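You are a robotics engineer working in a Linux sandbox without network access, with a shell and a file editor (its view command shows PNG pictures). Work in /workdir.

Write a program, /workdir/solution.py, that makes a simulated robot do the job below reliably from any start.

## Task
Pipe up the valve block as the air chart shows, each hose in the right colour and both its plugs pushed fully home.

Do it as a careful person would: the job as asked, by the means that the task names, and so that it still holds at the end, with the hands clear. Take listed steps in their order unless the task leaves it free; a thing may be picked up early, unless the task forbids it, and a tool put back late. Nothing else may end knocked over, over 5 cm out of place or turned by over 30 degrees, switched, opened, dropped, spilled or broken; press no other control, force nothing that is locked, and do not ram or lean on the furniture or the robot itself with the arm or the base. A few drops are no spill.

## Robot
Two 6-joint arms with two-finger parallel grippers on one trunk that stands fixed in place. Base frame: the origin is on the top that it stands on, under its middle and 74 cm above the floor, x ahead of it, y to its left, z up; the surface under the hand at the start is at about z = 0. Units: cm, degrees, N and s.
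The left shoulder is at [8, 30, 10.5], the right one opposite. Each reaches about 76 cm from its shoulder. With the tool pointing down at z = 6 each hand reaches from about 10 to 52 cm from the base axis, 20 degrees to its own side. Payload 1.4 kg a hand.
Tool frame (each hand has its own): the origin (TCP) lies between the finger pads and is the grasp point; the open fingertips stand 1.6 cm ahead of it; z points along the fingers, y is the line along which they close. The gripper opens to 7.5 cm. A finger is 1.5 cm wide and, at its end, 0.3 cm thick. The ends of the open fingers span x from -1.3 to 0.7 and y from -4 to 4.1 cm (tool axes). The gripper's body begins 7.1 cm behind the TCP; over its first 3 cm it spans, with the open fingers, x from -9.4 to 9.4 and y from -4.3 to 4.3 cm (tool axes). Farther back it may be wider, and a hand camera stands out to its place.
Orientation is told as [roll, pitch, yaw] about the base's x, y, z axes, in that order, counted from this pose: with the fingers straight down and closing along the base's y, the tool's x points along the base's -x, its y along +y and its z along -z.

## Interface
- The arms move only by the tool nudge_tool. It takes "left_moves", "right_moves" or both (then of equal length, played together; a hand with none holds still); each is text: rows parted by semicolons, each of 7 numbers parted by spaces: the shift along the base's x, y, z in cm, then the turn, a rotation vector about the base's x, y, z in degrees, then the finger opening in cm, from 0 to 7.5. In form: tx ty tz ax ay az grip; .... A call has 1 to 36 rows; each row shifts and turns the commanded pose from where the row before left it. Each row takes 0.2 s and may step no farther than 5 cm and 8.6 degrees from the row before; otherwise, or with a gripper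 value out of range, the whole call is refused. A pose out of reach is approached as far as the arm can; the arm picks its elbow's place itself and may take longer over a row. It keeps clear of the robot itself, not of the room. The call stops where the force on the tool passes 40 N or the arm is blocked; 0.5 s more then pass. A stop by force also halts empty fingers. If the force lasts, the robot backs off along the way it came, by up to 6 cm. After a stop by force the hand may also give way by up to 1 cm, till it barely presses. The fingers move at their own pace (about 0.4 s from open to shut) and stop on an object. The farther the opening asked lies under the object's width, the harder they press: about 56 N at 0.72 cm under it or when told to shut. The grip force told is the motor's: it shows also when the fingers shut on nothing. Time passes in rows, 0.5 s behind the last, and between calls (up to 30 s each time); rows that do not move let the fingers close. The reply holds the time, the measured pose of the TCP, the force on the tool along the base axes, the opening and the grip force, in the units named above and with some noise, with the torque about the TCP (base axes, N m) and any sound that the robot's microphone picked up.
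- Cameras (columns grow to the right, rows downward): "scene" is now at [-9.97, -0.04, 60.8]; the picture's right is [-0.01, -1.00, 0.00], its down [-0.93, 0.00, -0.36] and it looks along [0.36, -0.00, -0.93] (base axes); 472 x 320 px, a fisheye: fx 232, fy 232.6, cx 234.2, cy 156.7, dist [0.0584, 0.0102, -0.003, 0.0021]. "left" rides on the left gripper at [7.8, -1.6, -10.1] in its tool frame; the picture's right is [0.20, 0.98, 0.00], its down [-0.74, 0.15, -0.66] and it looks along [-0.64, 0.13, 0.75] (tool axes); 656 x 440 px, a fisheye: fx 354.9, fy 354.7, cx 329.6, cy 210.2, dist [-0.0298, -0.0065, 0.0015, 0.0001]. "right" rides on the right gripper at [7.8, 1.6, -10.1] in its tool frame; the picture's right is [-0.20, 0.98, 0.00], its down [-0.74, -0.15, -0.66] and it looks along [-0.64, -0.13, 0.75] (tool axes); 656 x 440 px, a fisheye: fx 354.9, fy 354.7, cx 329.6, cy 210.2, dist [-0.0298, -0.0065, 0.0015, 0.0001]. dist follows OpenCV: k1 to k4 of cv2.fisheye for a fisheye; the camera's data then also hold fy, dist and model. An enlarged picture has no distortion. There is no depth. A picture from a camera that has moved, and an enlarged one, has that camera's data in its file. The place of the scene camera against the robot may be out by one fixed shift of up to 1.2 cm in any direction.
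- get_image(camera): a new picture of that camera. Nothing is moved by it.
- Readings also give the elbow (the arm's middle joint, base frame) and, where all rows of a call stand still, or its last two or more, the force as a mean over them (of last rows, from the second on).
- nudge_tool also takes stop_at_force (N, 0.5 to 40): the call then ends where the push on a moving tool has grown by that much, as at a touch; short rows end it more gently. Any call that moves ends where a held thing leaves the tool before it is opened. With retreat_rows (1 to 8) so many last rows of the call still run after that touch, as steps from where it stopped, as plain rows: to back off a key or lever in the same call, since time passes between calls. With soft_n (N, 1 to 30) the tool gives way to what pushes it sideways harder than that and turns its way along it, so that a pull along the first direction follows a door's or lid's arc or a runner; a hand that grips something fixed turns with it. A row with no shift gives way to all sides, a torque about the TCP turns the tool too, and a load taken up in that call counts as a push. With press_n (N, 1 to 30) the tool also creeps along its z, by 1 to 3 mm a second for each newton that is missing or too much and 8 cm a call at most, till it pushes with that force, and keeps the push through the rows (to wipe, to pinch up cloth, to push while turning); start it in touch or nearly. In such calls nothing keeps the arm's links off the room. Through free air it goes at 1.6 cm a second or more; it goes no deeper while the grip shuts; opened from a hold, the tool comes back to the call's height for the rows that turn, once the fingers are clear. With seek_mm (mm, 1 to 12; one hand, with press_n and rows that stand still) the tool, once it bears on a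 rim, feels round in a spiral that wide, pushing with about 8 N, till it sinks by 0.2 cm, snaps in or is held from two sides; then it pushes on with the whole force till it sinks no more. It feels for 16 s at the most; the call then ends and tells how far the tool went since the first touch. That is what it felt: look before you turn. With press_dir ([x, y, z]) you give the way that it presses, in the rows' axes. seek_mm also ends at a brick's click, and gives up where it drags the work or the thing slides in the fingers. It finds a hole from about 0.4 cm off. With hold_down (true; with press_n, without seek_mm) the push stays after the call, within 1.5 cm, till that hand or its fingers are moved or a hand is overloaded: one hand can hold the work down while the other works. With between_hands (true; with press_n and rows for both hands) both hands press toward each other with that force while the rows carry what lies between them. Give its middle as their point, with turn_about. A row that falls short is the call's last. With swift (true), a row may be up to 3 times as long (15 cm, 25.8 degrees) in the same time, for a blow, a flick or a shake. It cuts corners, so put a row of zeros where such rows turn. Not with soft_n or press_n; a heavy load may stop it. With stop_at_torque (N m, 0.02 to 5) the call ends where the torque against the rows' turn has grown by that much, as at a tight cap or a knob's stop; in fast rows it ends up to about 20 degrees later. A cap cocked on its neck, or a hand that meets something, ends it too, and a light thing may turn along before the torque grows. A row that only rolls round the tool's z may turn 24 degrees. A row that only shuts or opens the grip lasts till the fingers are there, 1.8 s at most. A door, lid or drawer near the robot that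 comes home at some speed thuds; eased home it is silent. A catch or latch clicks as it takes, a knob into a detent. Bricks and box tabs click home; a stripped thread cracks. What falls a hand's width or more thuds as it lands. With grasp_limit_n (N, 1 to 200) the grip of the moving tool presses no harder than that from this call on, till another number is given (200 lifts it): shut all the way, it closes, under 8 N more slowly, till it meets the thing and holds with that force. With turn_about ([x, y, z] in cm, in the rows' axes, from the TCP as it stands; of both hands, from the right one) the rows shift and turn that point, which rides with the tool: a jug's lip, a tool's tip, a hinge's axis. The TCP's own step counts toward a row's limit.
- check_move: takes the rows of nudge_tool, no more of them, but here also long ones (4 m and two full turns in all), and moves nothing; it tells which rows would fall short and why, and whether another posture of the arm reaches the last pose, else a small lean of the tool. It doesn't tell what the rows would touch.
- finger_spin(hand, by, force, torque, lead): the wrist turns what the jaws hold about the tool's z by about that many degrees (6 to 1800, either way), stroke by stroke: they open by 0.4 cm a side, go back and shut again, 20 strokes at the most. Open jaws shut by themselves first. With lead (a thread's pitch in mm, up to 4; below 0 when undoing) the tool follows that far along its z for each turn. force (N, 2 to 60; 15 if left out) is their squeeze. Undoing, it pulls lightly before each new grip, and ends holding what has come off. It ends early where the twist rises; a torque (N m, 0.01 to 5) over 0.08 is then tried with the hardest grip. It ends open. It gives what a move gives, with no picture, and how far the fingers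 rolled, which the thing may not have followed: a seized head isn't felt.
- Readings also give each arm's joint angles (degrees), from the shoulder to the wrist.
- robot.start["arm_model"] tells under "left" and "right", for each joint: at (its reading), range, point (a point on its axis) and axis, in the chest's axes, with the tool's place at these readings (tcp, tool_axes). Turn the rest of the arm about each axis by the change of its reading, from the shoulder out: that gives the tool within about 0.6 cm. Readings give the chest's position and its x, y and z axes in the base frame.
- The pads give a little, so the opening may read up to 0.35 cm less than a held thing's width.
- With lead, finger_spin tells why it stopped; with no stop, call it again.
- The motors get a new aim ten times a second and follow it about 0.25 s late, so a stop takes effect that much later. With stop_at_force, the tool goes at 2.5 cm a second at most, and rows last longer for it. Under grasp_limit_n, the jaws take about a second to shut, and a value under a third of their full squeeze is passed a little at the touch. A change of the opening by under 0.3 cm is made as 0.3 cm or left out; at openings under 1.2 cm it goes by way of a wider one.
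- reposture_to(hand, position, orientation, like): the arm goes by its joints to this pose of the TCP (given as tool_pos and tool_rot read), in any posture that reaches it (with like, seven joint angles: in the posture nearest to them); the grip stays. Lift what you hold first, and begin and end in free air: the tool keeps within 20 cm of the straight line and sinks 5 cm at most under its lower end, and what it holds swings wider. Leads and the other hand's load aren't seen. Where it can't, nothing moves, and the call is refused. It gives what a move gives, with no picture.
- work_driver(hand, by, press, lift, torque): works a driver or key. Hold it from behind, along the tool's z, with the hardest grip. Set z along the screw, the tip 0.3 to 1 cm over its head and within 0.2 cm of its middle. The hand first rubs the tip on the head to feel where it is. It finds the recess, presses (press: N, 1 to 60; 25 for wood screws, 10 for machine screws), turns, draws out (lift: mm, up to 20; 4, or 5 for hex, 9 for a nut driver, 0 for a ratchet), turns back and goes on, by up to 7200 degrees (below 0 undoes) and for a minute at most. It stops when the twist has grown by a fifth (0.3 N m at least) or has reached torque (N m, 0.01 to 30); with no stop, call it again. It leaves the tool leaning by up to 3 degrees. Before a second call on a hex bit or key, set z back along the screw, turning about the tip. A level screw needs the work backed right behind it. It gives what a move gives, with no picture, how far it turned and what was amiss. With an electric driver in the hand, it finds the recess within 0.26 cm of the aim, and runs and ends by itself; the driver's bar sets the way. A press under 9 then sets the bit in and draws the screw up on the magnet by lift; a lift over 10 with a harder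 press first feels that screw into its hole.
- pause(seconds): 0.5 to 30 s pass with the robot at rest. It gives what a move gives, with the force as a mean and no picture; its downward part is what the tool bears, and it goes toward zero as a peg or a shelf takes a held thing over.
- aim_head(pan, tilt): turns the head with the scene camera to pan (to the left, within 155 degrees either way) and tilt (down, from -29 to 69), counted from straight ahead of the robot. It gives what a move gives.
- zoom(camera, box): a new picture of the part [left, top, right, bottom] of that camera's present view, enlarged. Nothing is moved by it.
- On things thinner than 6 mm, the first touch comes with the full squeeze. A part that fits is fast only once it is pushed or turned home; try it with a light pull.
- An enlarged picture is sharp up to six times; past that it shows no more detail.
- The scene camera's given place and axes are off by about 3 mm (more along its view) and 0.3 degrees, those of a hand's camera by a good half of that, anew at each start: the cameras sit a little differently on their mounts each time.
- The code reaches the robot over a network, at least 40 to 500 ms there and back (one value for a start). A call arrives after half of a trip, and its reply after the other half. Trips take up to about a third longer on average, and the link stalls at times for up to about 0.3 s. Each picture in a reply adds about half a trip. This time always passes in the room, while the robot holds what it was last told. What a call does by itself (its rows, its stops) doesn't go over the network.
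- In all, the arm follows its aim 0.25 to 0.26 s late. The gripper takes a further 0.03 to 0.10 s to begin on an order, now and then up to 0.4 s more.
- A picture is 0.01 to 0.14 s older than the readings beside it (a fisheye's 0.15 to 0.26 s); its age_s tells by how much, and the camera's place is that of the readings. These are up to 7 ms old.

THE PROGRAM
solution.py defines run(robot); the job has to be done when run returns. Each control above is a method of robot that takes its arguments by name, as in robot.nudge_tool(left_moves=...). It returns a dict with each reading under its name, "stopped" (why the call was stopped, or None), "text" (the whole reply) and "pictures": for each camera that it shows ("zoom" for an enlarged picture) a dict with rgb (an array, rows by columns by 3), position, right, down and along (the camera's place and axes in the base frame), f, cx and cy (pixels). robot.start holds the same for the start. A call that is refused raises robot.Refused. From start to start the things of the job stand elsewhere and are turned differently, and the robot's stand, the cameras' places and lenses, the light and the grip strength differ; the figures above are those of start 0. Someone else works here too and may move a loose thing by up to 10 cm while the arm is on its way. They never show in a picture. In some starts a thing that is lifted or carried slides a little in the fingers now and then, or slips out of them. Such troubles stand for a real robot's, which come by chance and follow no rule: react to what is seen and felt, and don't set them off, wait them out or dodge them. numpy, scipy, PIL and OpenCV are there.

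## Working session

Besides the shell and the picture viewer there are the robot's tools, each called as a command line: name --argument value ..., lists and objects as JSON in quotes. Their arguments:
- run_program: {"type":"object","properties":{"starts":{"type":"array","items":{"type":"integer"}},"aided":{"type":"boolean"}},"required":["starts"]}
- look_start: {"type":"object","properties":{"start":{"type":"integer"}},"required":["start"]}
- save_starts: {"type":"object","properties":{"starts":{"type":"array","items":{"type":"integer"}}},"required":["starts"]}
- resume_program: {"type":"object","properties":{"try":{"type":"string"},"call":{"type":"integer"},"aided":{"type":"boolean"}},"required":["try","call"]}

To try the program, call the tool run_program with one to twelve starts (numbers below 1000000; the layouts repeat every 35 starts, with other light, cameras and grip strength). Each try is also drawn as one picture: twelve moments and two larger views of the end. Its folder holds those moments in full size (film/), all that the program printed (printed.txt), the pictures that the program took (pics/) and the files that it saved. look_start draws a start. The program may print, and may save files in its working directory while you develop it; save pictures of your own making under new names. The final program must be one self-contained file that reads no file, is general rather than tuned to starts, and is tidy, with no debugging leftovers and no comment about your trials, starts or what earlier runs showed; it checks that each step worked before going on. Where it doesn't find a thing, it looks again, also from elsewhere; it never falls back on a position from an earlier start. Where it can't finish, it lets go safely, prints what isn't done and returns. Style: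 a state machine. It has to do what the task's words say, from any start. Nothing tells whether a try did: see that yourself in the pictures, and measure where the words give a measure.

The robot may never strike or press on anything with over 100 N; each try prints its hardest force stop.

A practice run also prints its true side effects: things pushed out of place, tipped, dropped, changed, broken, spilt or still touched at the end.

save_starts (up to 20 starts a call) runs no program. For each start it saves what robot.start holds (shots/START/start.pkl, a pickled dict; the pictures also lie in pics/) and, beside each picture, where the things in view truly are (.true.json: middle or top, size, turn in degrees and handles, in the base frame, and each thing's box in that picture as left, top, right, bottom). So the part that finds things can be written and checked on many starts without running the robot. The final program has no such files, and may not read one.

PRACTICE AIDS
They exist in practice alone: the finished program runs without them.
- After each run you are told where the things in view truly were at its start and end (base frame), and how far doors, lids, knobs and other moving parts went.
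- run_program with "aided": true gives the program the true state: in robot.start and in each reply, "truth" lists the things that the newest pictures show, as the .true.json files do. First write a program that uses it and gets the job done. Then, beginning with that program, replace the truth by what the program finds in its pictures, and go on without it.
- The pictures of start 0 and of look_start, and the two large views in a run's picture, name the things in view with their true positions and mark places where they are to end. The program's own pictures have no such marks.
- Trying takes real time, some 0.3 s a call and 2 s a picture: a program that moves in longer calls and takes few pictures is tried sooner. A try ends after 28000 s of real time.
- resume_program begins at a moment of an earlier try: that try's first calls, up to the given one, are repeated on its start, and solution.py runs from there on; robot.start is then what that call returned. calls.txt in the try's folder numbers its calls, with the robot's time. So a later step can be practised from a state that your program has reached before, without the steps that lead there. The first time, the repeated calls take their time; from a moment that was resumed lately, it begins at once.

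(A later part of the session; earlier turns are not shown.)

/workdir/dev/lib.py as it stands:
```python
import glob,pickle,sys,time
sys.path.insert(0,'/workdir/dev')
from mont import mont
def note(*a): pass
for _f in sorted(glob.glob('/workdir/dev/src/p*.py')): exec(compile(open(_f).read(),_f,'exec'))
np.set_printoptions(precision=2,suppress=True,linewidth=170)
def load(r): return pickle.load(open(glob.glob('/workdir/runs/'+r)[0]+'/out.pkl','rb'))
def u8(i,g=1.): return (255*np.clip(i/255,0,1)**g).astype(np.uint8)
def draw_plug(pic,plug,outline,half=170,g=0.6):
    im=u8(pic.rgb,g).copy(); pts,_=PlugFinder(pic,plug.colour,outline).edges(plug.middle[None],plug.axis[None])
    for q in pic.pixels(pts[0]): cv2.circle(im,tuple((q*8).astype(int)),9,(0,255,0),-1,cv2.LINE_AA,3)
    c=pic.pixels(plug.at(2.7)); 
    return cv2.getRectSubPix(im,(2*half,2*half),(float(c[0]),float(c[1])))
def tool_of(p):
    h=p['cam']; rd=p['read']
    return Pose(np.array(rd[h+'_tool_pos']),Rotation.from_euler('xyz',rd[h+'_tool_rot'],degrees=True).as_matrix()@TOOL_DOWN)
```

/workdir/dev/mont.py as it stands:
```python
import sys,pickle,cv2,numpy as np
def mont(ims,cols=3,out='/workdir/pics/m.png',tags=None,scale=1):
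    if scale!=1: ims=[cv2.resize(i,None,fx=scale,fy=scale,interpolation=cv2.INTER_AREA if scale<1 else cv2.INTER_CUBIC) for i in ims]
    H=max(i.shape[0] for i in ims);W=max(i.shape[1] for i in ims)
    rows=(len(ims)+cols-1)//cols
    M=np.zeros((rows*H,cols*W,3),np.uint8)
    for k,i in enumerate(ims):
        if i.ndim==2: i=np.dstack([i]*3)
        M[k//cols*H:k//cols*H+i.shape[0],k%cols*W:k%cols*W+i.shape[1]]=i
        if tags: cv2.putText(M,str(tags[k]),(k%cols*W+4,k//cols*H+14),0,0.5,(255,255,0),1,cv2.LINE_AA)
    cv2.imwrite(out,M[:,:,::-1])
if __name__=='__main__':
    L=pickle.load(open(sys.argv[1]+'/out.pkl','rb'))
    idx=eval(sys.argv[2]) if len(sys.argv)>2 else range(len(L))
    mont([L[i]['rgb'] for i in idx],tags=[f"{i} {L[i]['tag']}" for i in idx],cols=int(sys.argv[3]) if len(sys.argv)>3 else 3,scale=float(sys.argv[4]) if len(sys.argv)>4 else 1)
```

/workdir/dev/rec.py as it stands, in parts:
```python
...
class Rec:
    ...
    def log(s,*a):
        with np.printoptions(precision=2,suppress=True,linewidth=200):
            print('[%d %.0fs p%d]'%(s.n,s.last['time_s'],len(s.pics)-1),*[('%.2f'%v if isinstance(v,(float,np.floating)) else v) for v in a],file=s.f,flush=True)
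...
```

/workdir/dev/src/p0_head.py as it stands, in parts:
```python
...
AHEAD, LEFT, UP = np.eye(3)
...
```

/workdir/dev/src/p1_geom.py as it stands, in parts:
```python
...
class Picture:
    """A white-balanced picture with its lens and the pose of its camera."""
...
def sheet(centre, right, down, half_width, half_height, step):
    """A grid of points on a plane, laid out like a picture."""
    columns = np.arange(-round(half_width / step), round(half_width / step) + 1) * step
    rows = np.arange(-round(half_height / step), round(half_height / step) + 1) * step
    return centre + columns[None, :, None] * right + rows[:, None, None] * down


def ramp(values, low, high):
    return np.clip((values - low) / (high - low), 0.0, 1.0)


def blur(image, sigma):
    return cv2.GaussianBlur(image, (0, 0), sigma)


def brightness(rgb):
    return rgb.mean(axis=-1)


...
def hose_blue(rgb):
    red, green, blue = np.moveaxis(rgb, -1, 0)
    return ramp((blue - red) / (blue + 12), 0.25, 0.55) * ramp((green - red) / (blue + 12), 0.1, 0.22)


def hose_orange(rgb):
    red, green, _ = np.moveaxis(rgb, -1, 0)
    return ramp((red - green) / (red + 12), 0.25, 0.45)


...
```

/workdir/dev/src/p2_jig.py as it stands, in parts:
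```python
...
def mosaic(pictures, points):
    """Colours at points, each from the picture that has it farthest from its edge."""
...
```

View /workdir/pics/m.png

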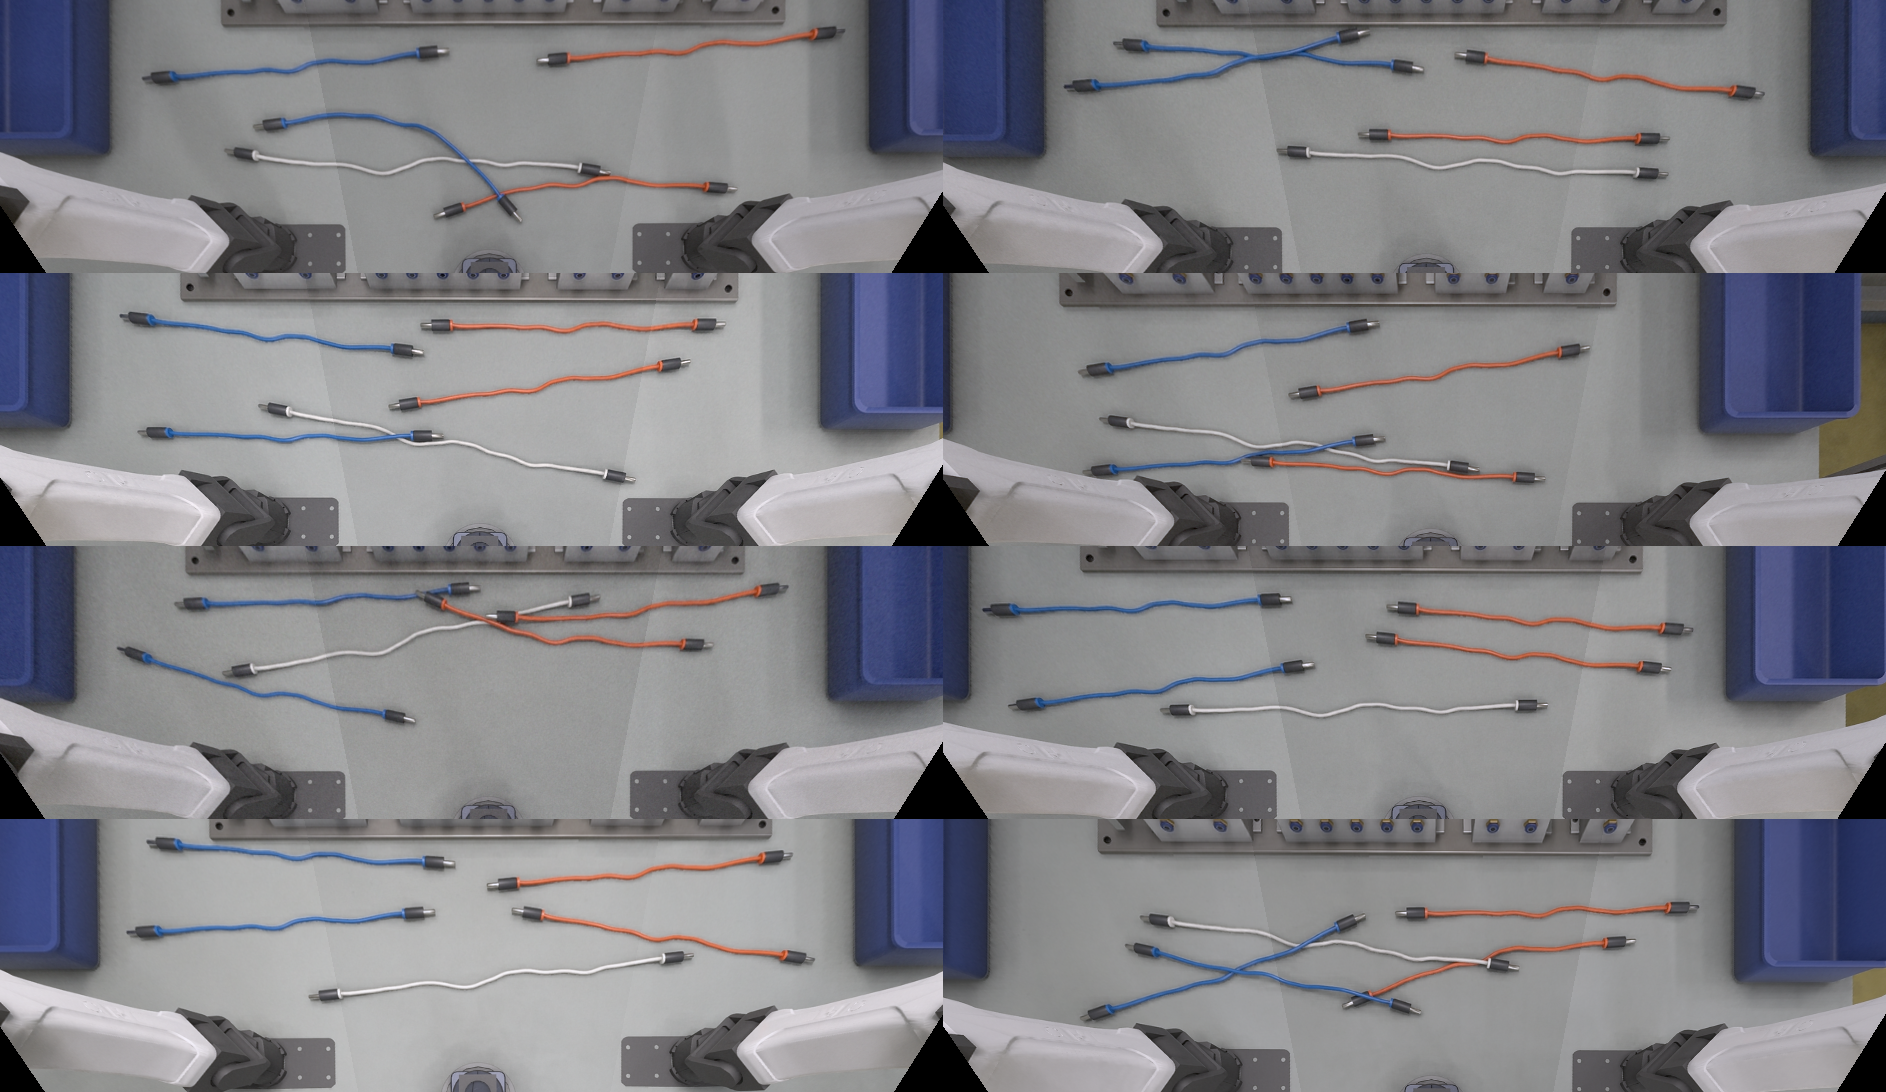

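```bash
cd /workdir; ls runs/011_start0/film; python -c "
import cv2,glob
for f in sorted(glob.glob('runs/011_start0/film/*')): print(f,cv2.imread(f).shape)"; grep -n "flare\|hull" dev/*.py | head
```

```text
00_0s.png
01_13s.png
02_36s.png
03_54s.png
04_75s.png
05_84s.png
06_102s.png
07_122s.png
08_144s.png
09_161s.png
10_192s.png
11_206s.png
runs/011_start0/film/00_0s.png (400, 640, 3)
runs/011_start0/film/01_13s.png (400, 640, 3)
runs/011_start0/film/02_36s.png (400, 640, 3)
runs/011_start0/film/03_54s.png (400, 640, 3)
runs/011_start0/film/04_75s.png (400, 640, 3)
runs/011_start0/film/05_84s.png (400, 640, 3)
runs/011_start0/film/06_102s.png (400, 640, 3)
runs/011_start0/film/07_122s.png (400, 640, 3)
runs/011_start0/film/08_144s.png (400, 640, 3)
runs/011_start0/film/09_161s.png (400, 640, 3)
runs/011_start0/film/10_192s.png (400, 640, 3)
runs/011_start0/film/11_206s.png (400, 640, 3)
```

View /workdir/runs/011_start0/film.png

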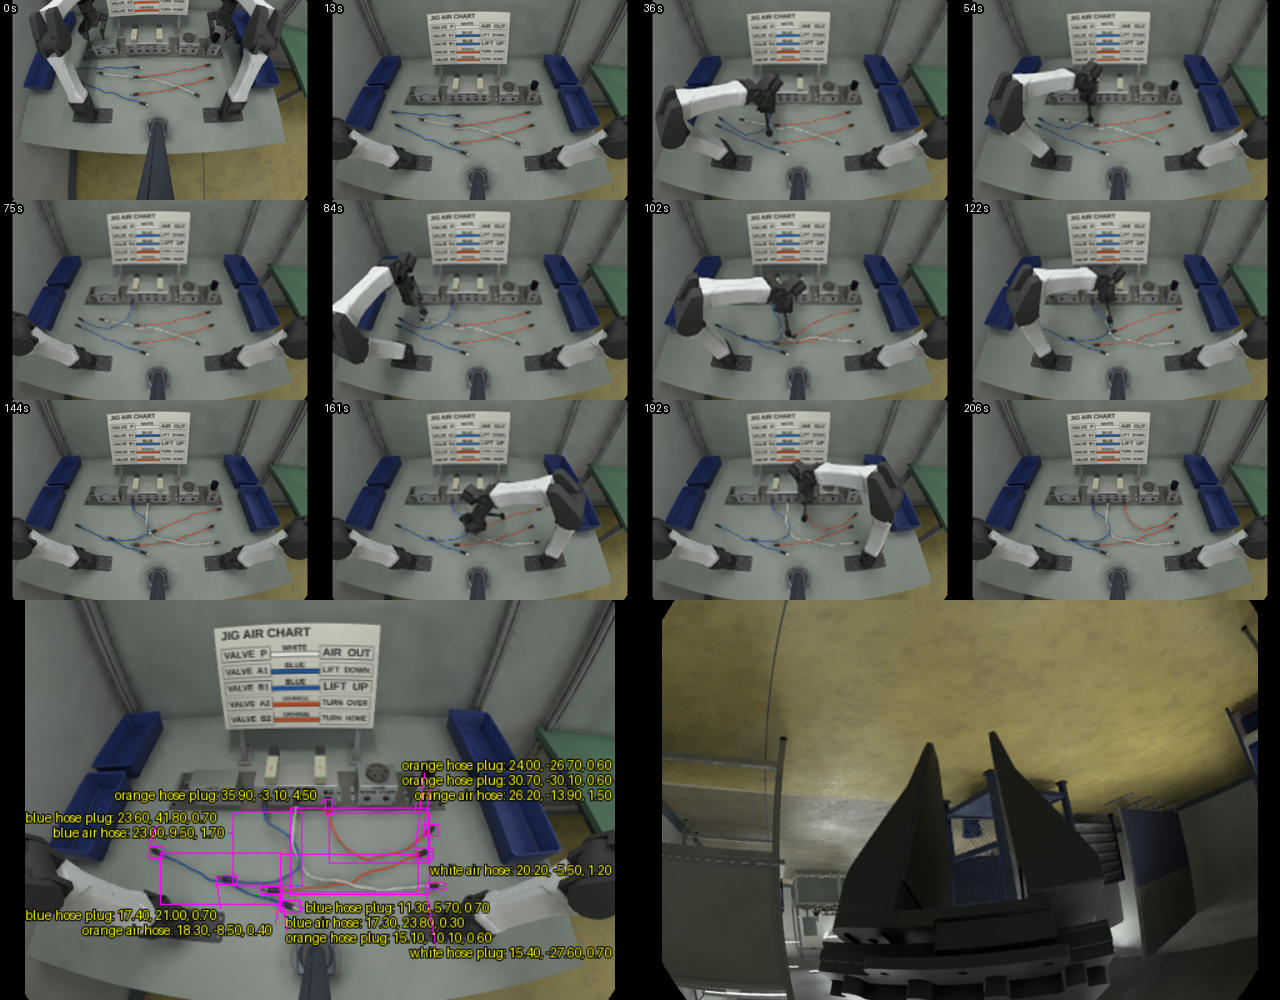

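```bash
cd /workdir; python -c "
import cv2,glob,sys
sys.path.insert(0,'dev')
from mont import mont
import numpy as np
def c(f,x,y,h=75):
    im=cv2.imread(f)[:,:,::-1][max(y-h,0):y+h,x-h:x+h]
    return (255*(cv2.resize(im,None,fx=4,fy=4,interpolation=cv2.INTER_CUBIC)/255.)**0.55).astype(np.uint8)
d='runs/011_start0/film/'
mont([c(d+'09_161s.png',330,215),c(d+'05_84s.png',180,175),c(d+'06_102s.png',300,210),c(d+'00_0s.png',160,70),c(d+'10_192s.png',340,190),c(d+'03_54s.png',260,190)],3)"
```

```text
(no output)
```

View /workdir/pics/m.png

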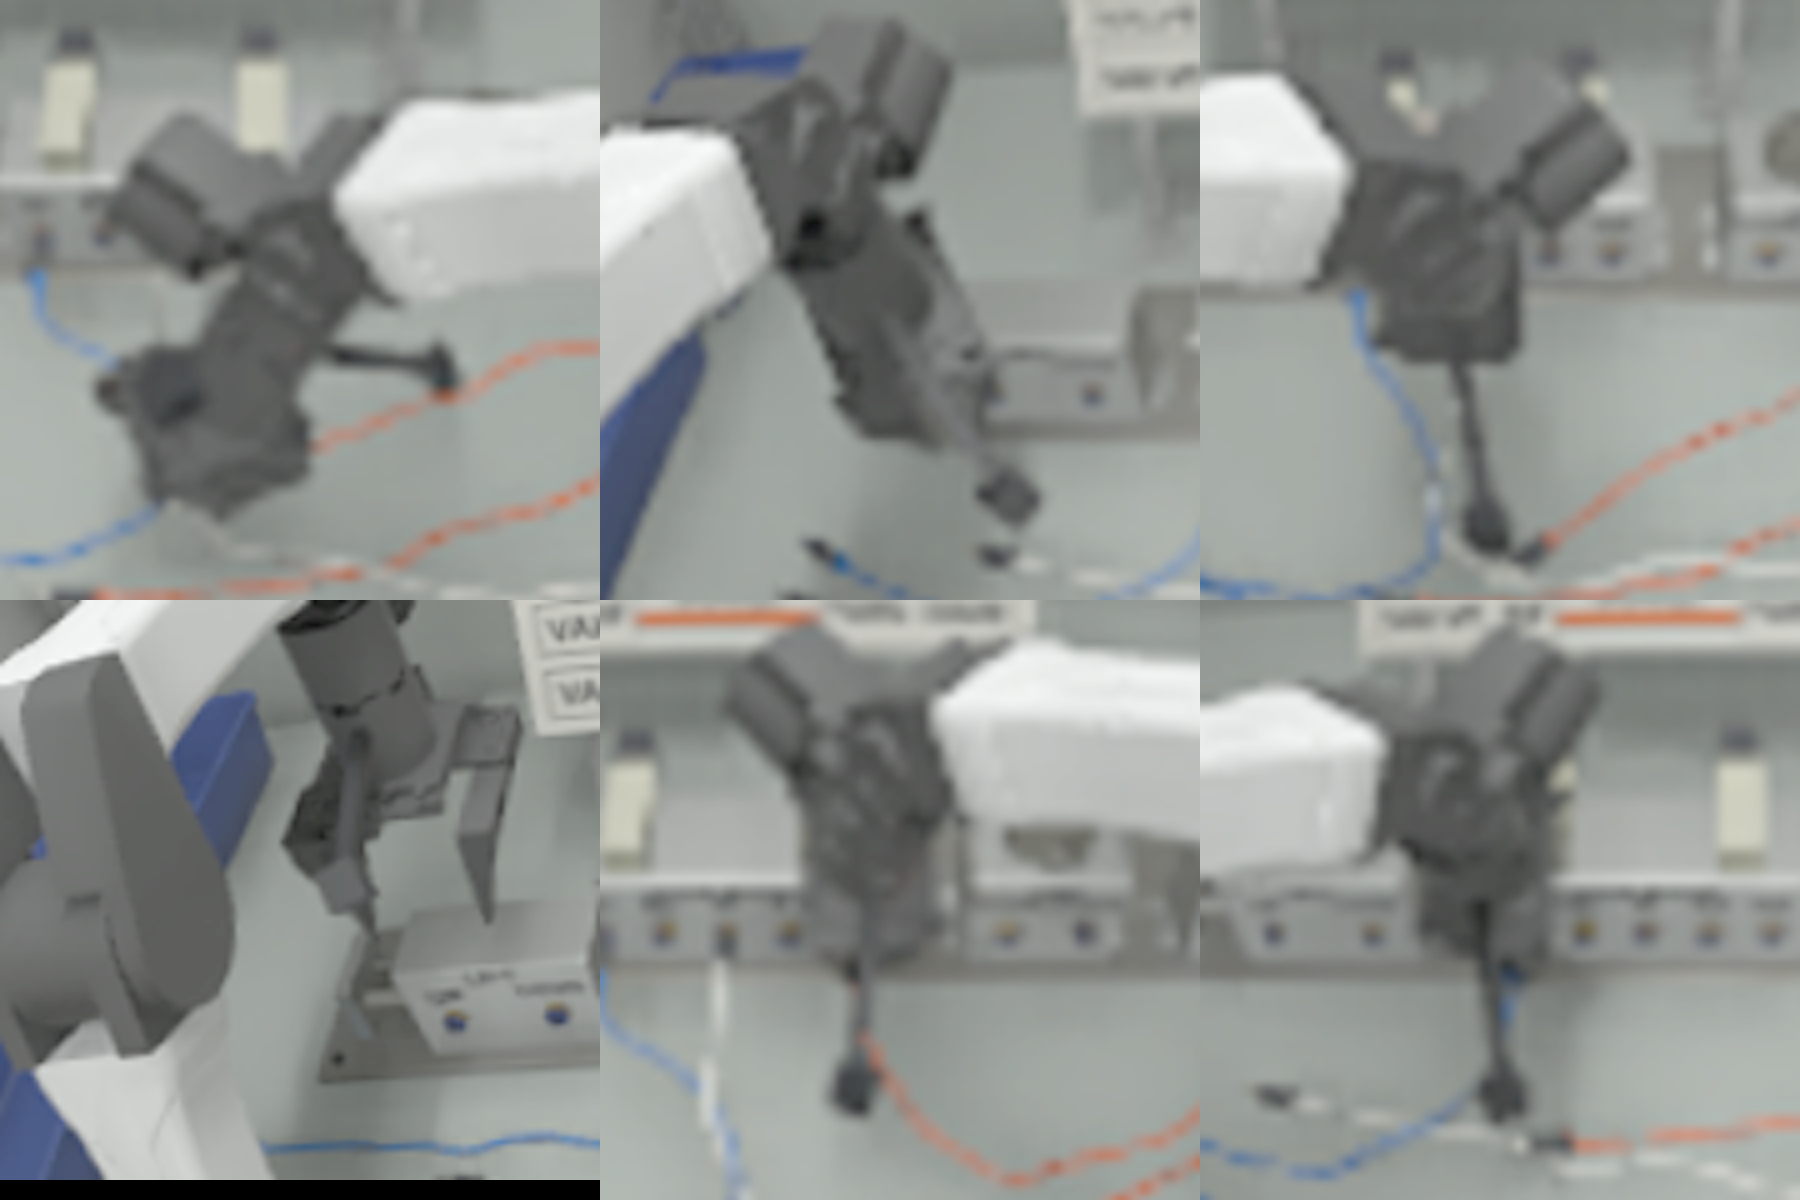

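```bash
cd /workdir/dev; cat > t15.py <<'EOF'
from lib import *
STEP=0.1
def disc(r): n=2*round(r/STEP)+1; return cv2.getStructuringElement(cv2.MORPH_ELLIPSE,(n,n))
def layers(rgb):
    rgb=blur(rgb,0.8)
    grey=brightness(rgb)
    light=grey/(cv2.medianBlur(np.clip(grey,0,255).astype(np.uint8),61)+4.0)
    blue,orange=hose_blue(rgb),hose_orange(rgb)
    plain=1-ramp(np.ptp(rgb,axis=-1)/(rgb.max(-1)+12),0.15,0.35)
    white=ramp(cv2.morphologyEx(np.log(grey+10),cv2.MORPH_TOPHAT,disc(0.8)),0.06,0.25)*plain*ramp(light,0.95,1.1)
    dark=ramp(light,0.8,0.55)*plain
    return blue,orange,white,dark
ims=[]
for r,sl in eval(sys.argv[1]):
    L=load(r); g=Picture(L[0]).gains; P=[Picture(p,g) for p in (L[1:4] if sl else L[-3:])]
    rgb=mosaic(P,sheet(np.array([22,2,0.6]),-LEFT,-AHEAD,64,21,STEP))
    b,o,w,d=layers(rgb)
    im=b[...,None]*[0,80,255]+o[...,None]*[255,100,0]+w[...,None]*[255,255,255]+d[...,None]*[0,160,0]
    ims.append(u8(im))
mont(ims,1)
EOF
python t15.py "[('009_start1',1),('009_start12',1),('009_start9',1),('011_start6',0)]"
```

```text
(no output)
```

View /workdir/pics/m.png

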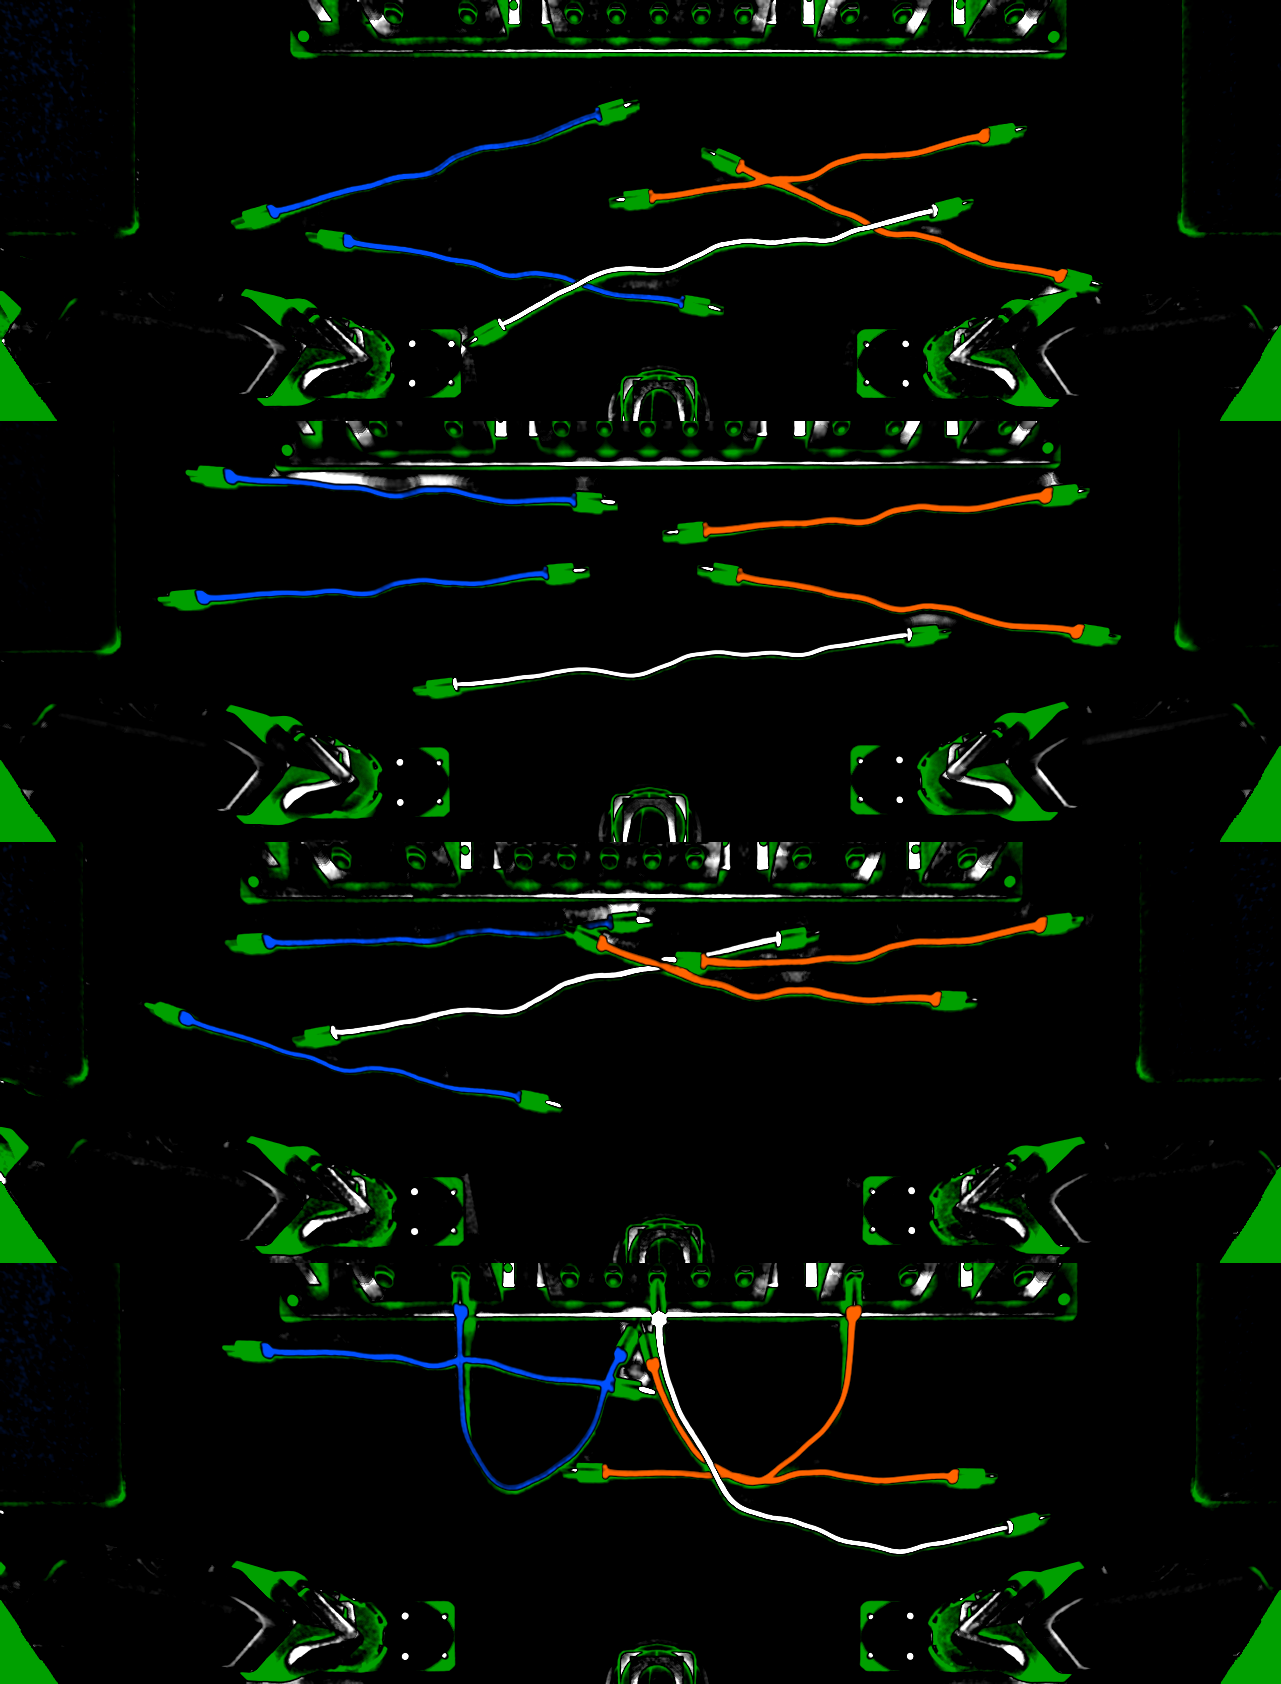

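```bash
cd /workdir/dev; cat > t16.py <<'EOF'
from lib import *
for s in [0,1,2,3,5,6,7,8,9,10,12,14]:
    L=load('009_start%d'%s); g=Picture(L[0]).gains; P=[Picture(p,g) for p in L[1:4]]
    rgb=blur(mosaic(P,sheet(np.array([23,2,0.6]),-LEFT,-AHEAD,45,10,0.1)),0.8)
    grey=brightness(rgb); gr=cv2.medianBlur(np.clip(grey,0,255).astype(np.uint8),61)+1.0
    light=grey/gr; r,gn,b=np.moveaxis(rgb,-1,0)
    bl=(b-r)/(b+12); orr=(r-gn)/(r+12)
    plain=np.ptp(rgb,axis=-1)/(rgb.max(-1)+12)<0.15
    print(s,'ground',np.median(gr),'white',np.percentile(light[light>1.1],[50,80,95]),'blue',np.percentile(bl[bl>0.15],[30,50,80]),'orange',np.percentile(orr[orr>0.15],[30,50,80]),'dark',np.percentile(light[plain&(light<0.75)],[20,50]))
    tr=L[0].get('truth')
    if s==0: print([ (t['name'],t.get('centre')) for t in tr], tr[0].keys())
EOF
python t16.py
```

```text
0 ground 126.0 white [1.36 1.47 1.55] blue [0.36 0.51 0.64] orange [0.34 0.43 0.49] dark [0.38 0.56]
[('blue air hose', [31.1, 28.4, 0.3]), ('blue hose plug', [31.7, 47.4, 0.7]), ('blue hose plug', [30.4, 9.3, 0.7]), ('blue air hose', [17.5, 23.7, 0.3]), ('blue hose plug', [23.6, 41.8, 0.7]), ('blue hose plug', [11.3, 5.7, 0.7]), ('orange air hose', [27.7, -7.7, 0.4]), ('orange hose plug', [24.5, 11.0, 1.1]), ('orange hose plug', [32.1, -26.3, 0.6]), ('orange air hose', [19.4, -8.3, 0.4]), ('orange hose plug', [15.9, 10.4, 0.6]), ('orange hose plug', [24.5, -26.7, 0.6]), ('white air hose', [23.0, 4.7, 0.5]), ('white hose plug', [27.7, 28.8, 0.7]), ('white hose plug', [15.2, -18.3, 0.7])] dict_keys(['name', 'centre', 'corners', 'top_z'])
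1 ground 121.0 white [1.3  1.45 1.54] blue [0.36 0.51 0.6 ] orange [0.34 0.44 0.5 ] dark [0.39 0.55]
2 ground 122.0 white [1.26 1.38 1.45] blue [0.33 0.47 0.59] orange [0.32 0.42 0.49] dark [0.38 0.52]
3 ground 127.0 white [1.31 1.41 1.48] blue [0.33 0.46 0.58] orange [0.33 0.43 0.49] dark [0.4  0.56]
5 ground 115.0 white [1.25 1.42 1.5 ] blue [0.36 0.52 0.63] orange [0.34 0.44 0.49] dark [0.39 0.55]
6 ground 126.0 white [1.33 1.42 1.45] blue [0.35 0.49 0.6 ] orange [0.33 0.43 0.48] dark [0.39 0.57]
7 ground 157.0 white [1.26 1.38 1.43] blue [0.36 0.52 0.63] orange [0.32 0.42 0.48] dark [0.38 0.53]
8 ground 126.0 white [1.31 1.44 1.59] blue [0.33 0.41 0.5 ] orange [0.33 0.43 0.47] dark [0.4  0.57]
9 ground 134.0 white [1.18 1.38 1.51] blue [0.33 0.47 0.61] orange [0.32 0.42 0.48] dark [0.41 0.56]
10 ground 132.0 white [1.19 1.38 1.45] blue [0.28 0.35 0.59] orange [0.33 0.43 0.49] dark [0.4  0.55]
12 ground 167.0 white [1.26 1.34 1.37] blue [0.35 0.49 0.6 ] orange [0.33 0.42 0.48] dark [0.39 0.52]
14 ground 130.0 white [1.28 1.41 1.5 ] blue [0.34 0.49 0.61] orange [0.33 0.42 0.48] dark [0.41 0.57]
```

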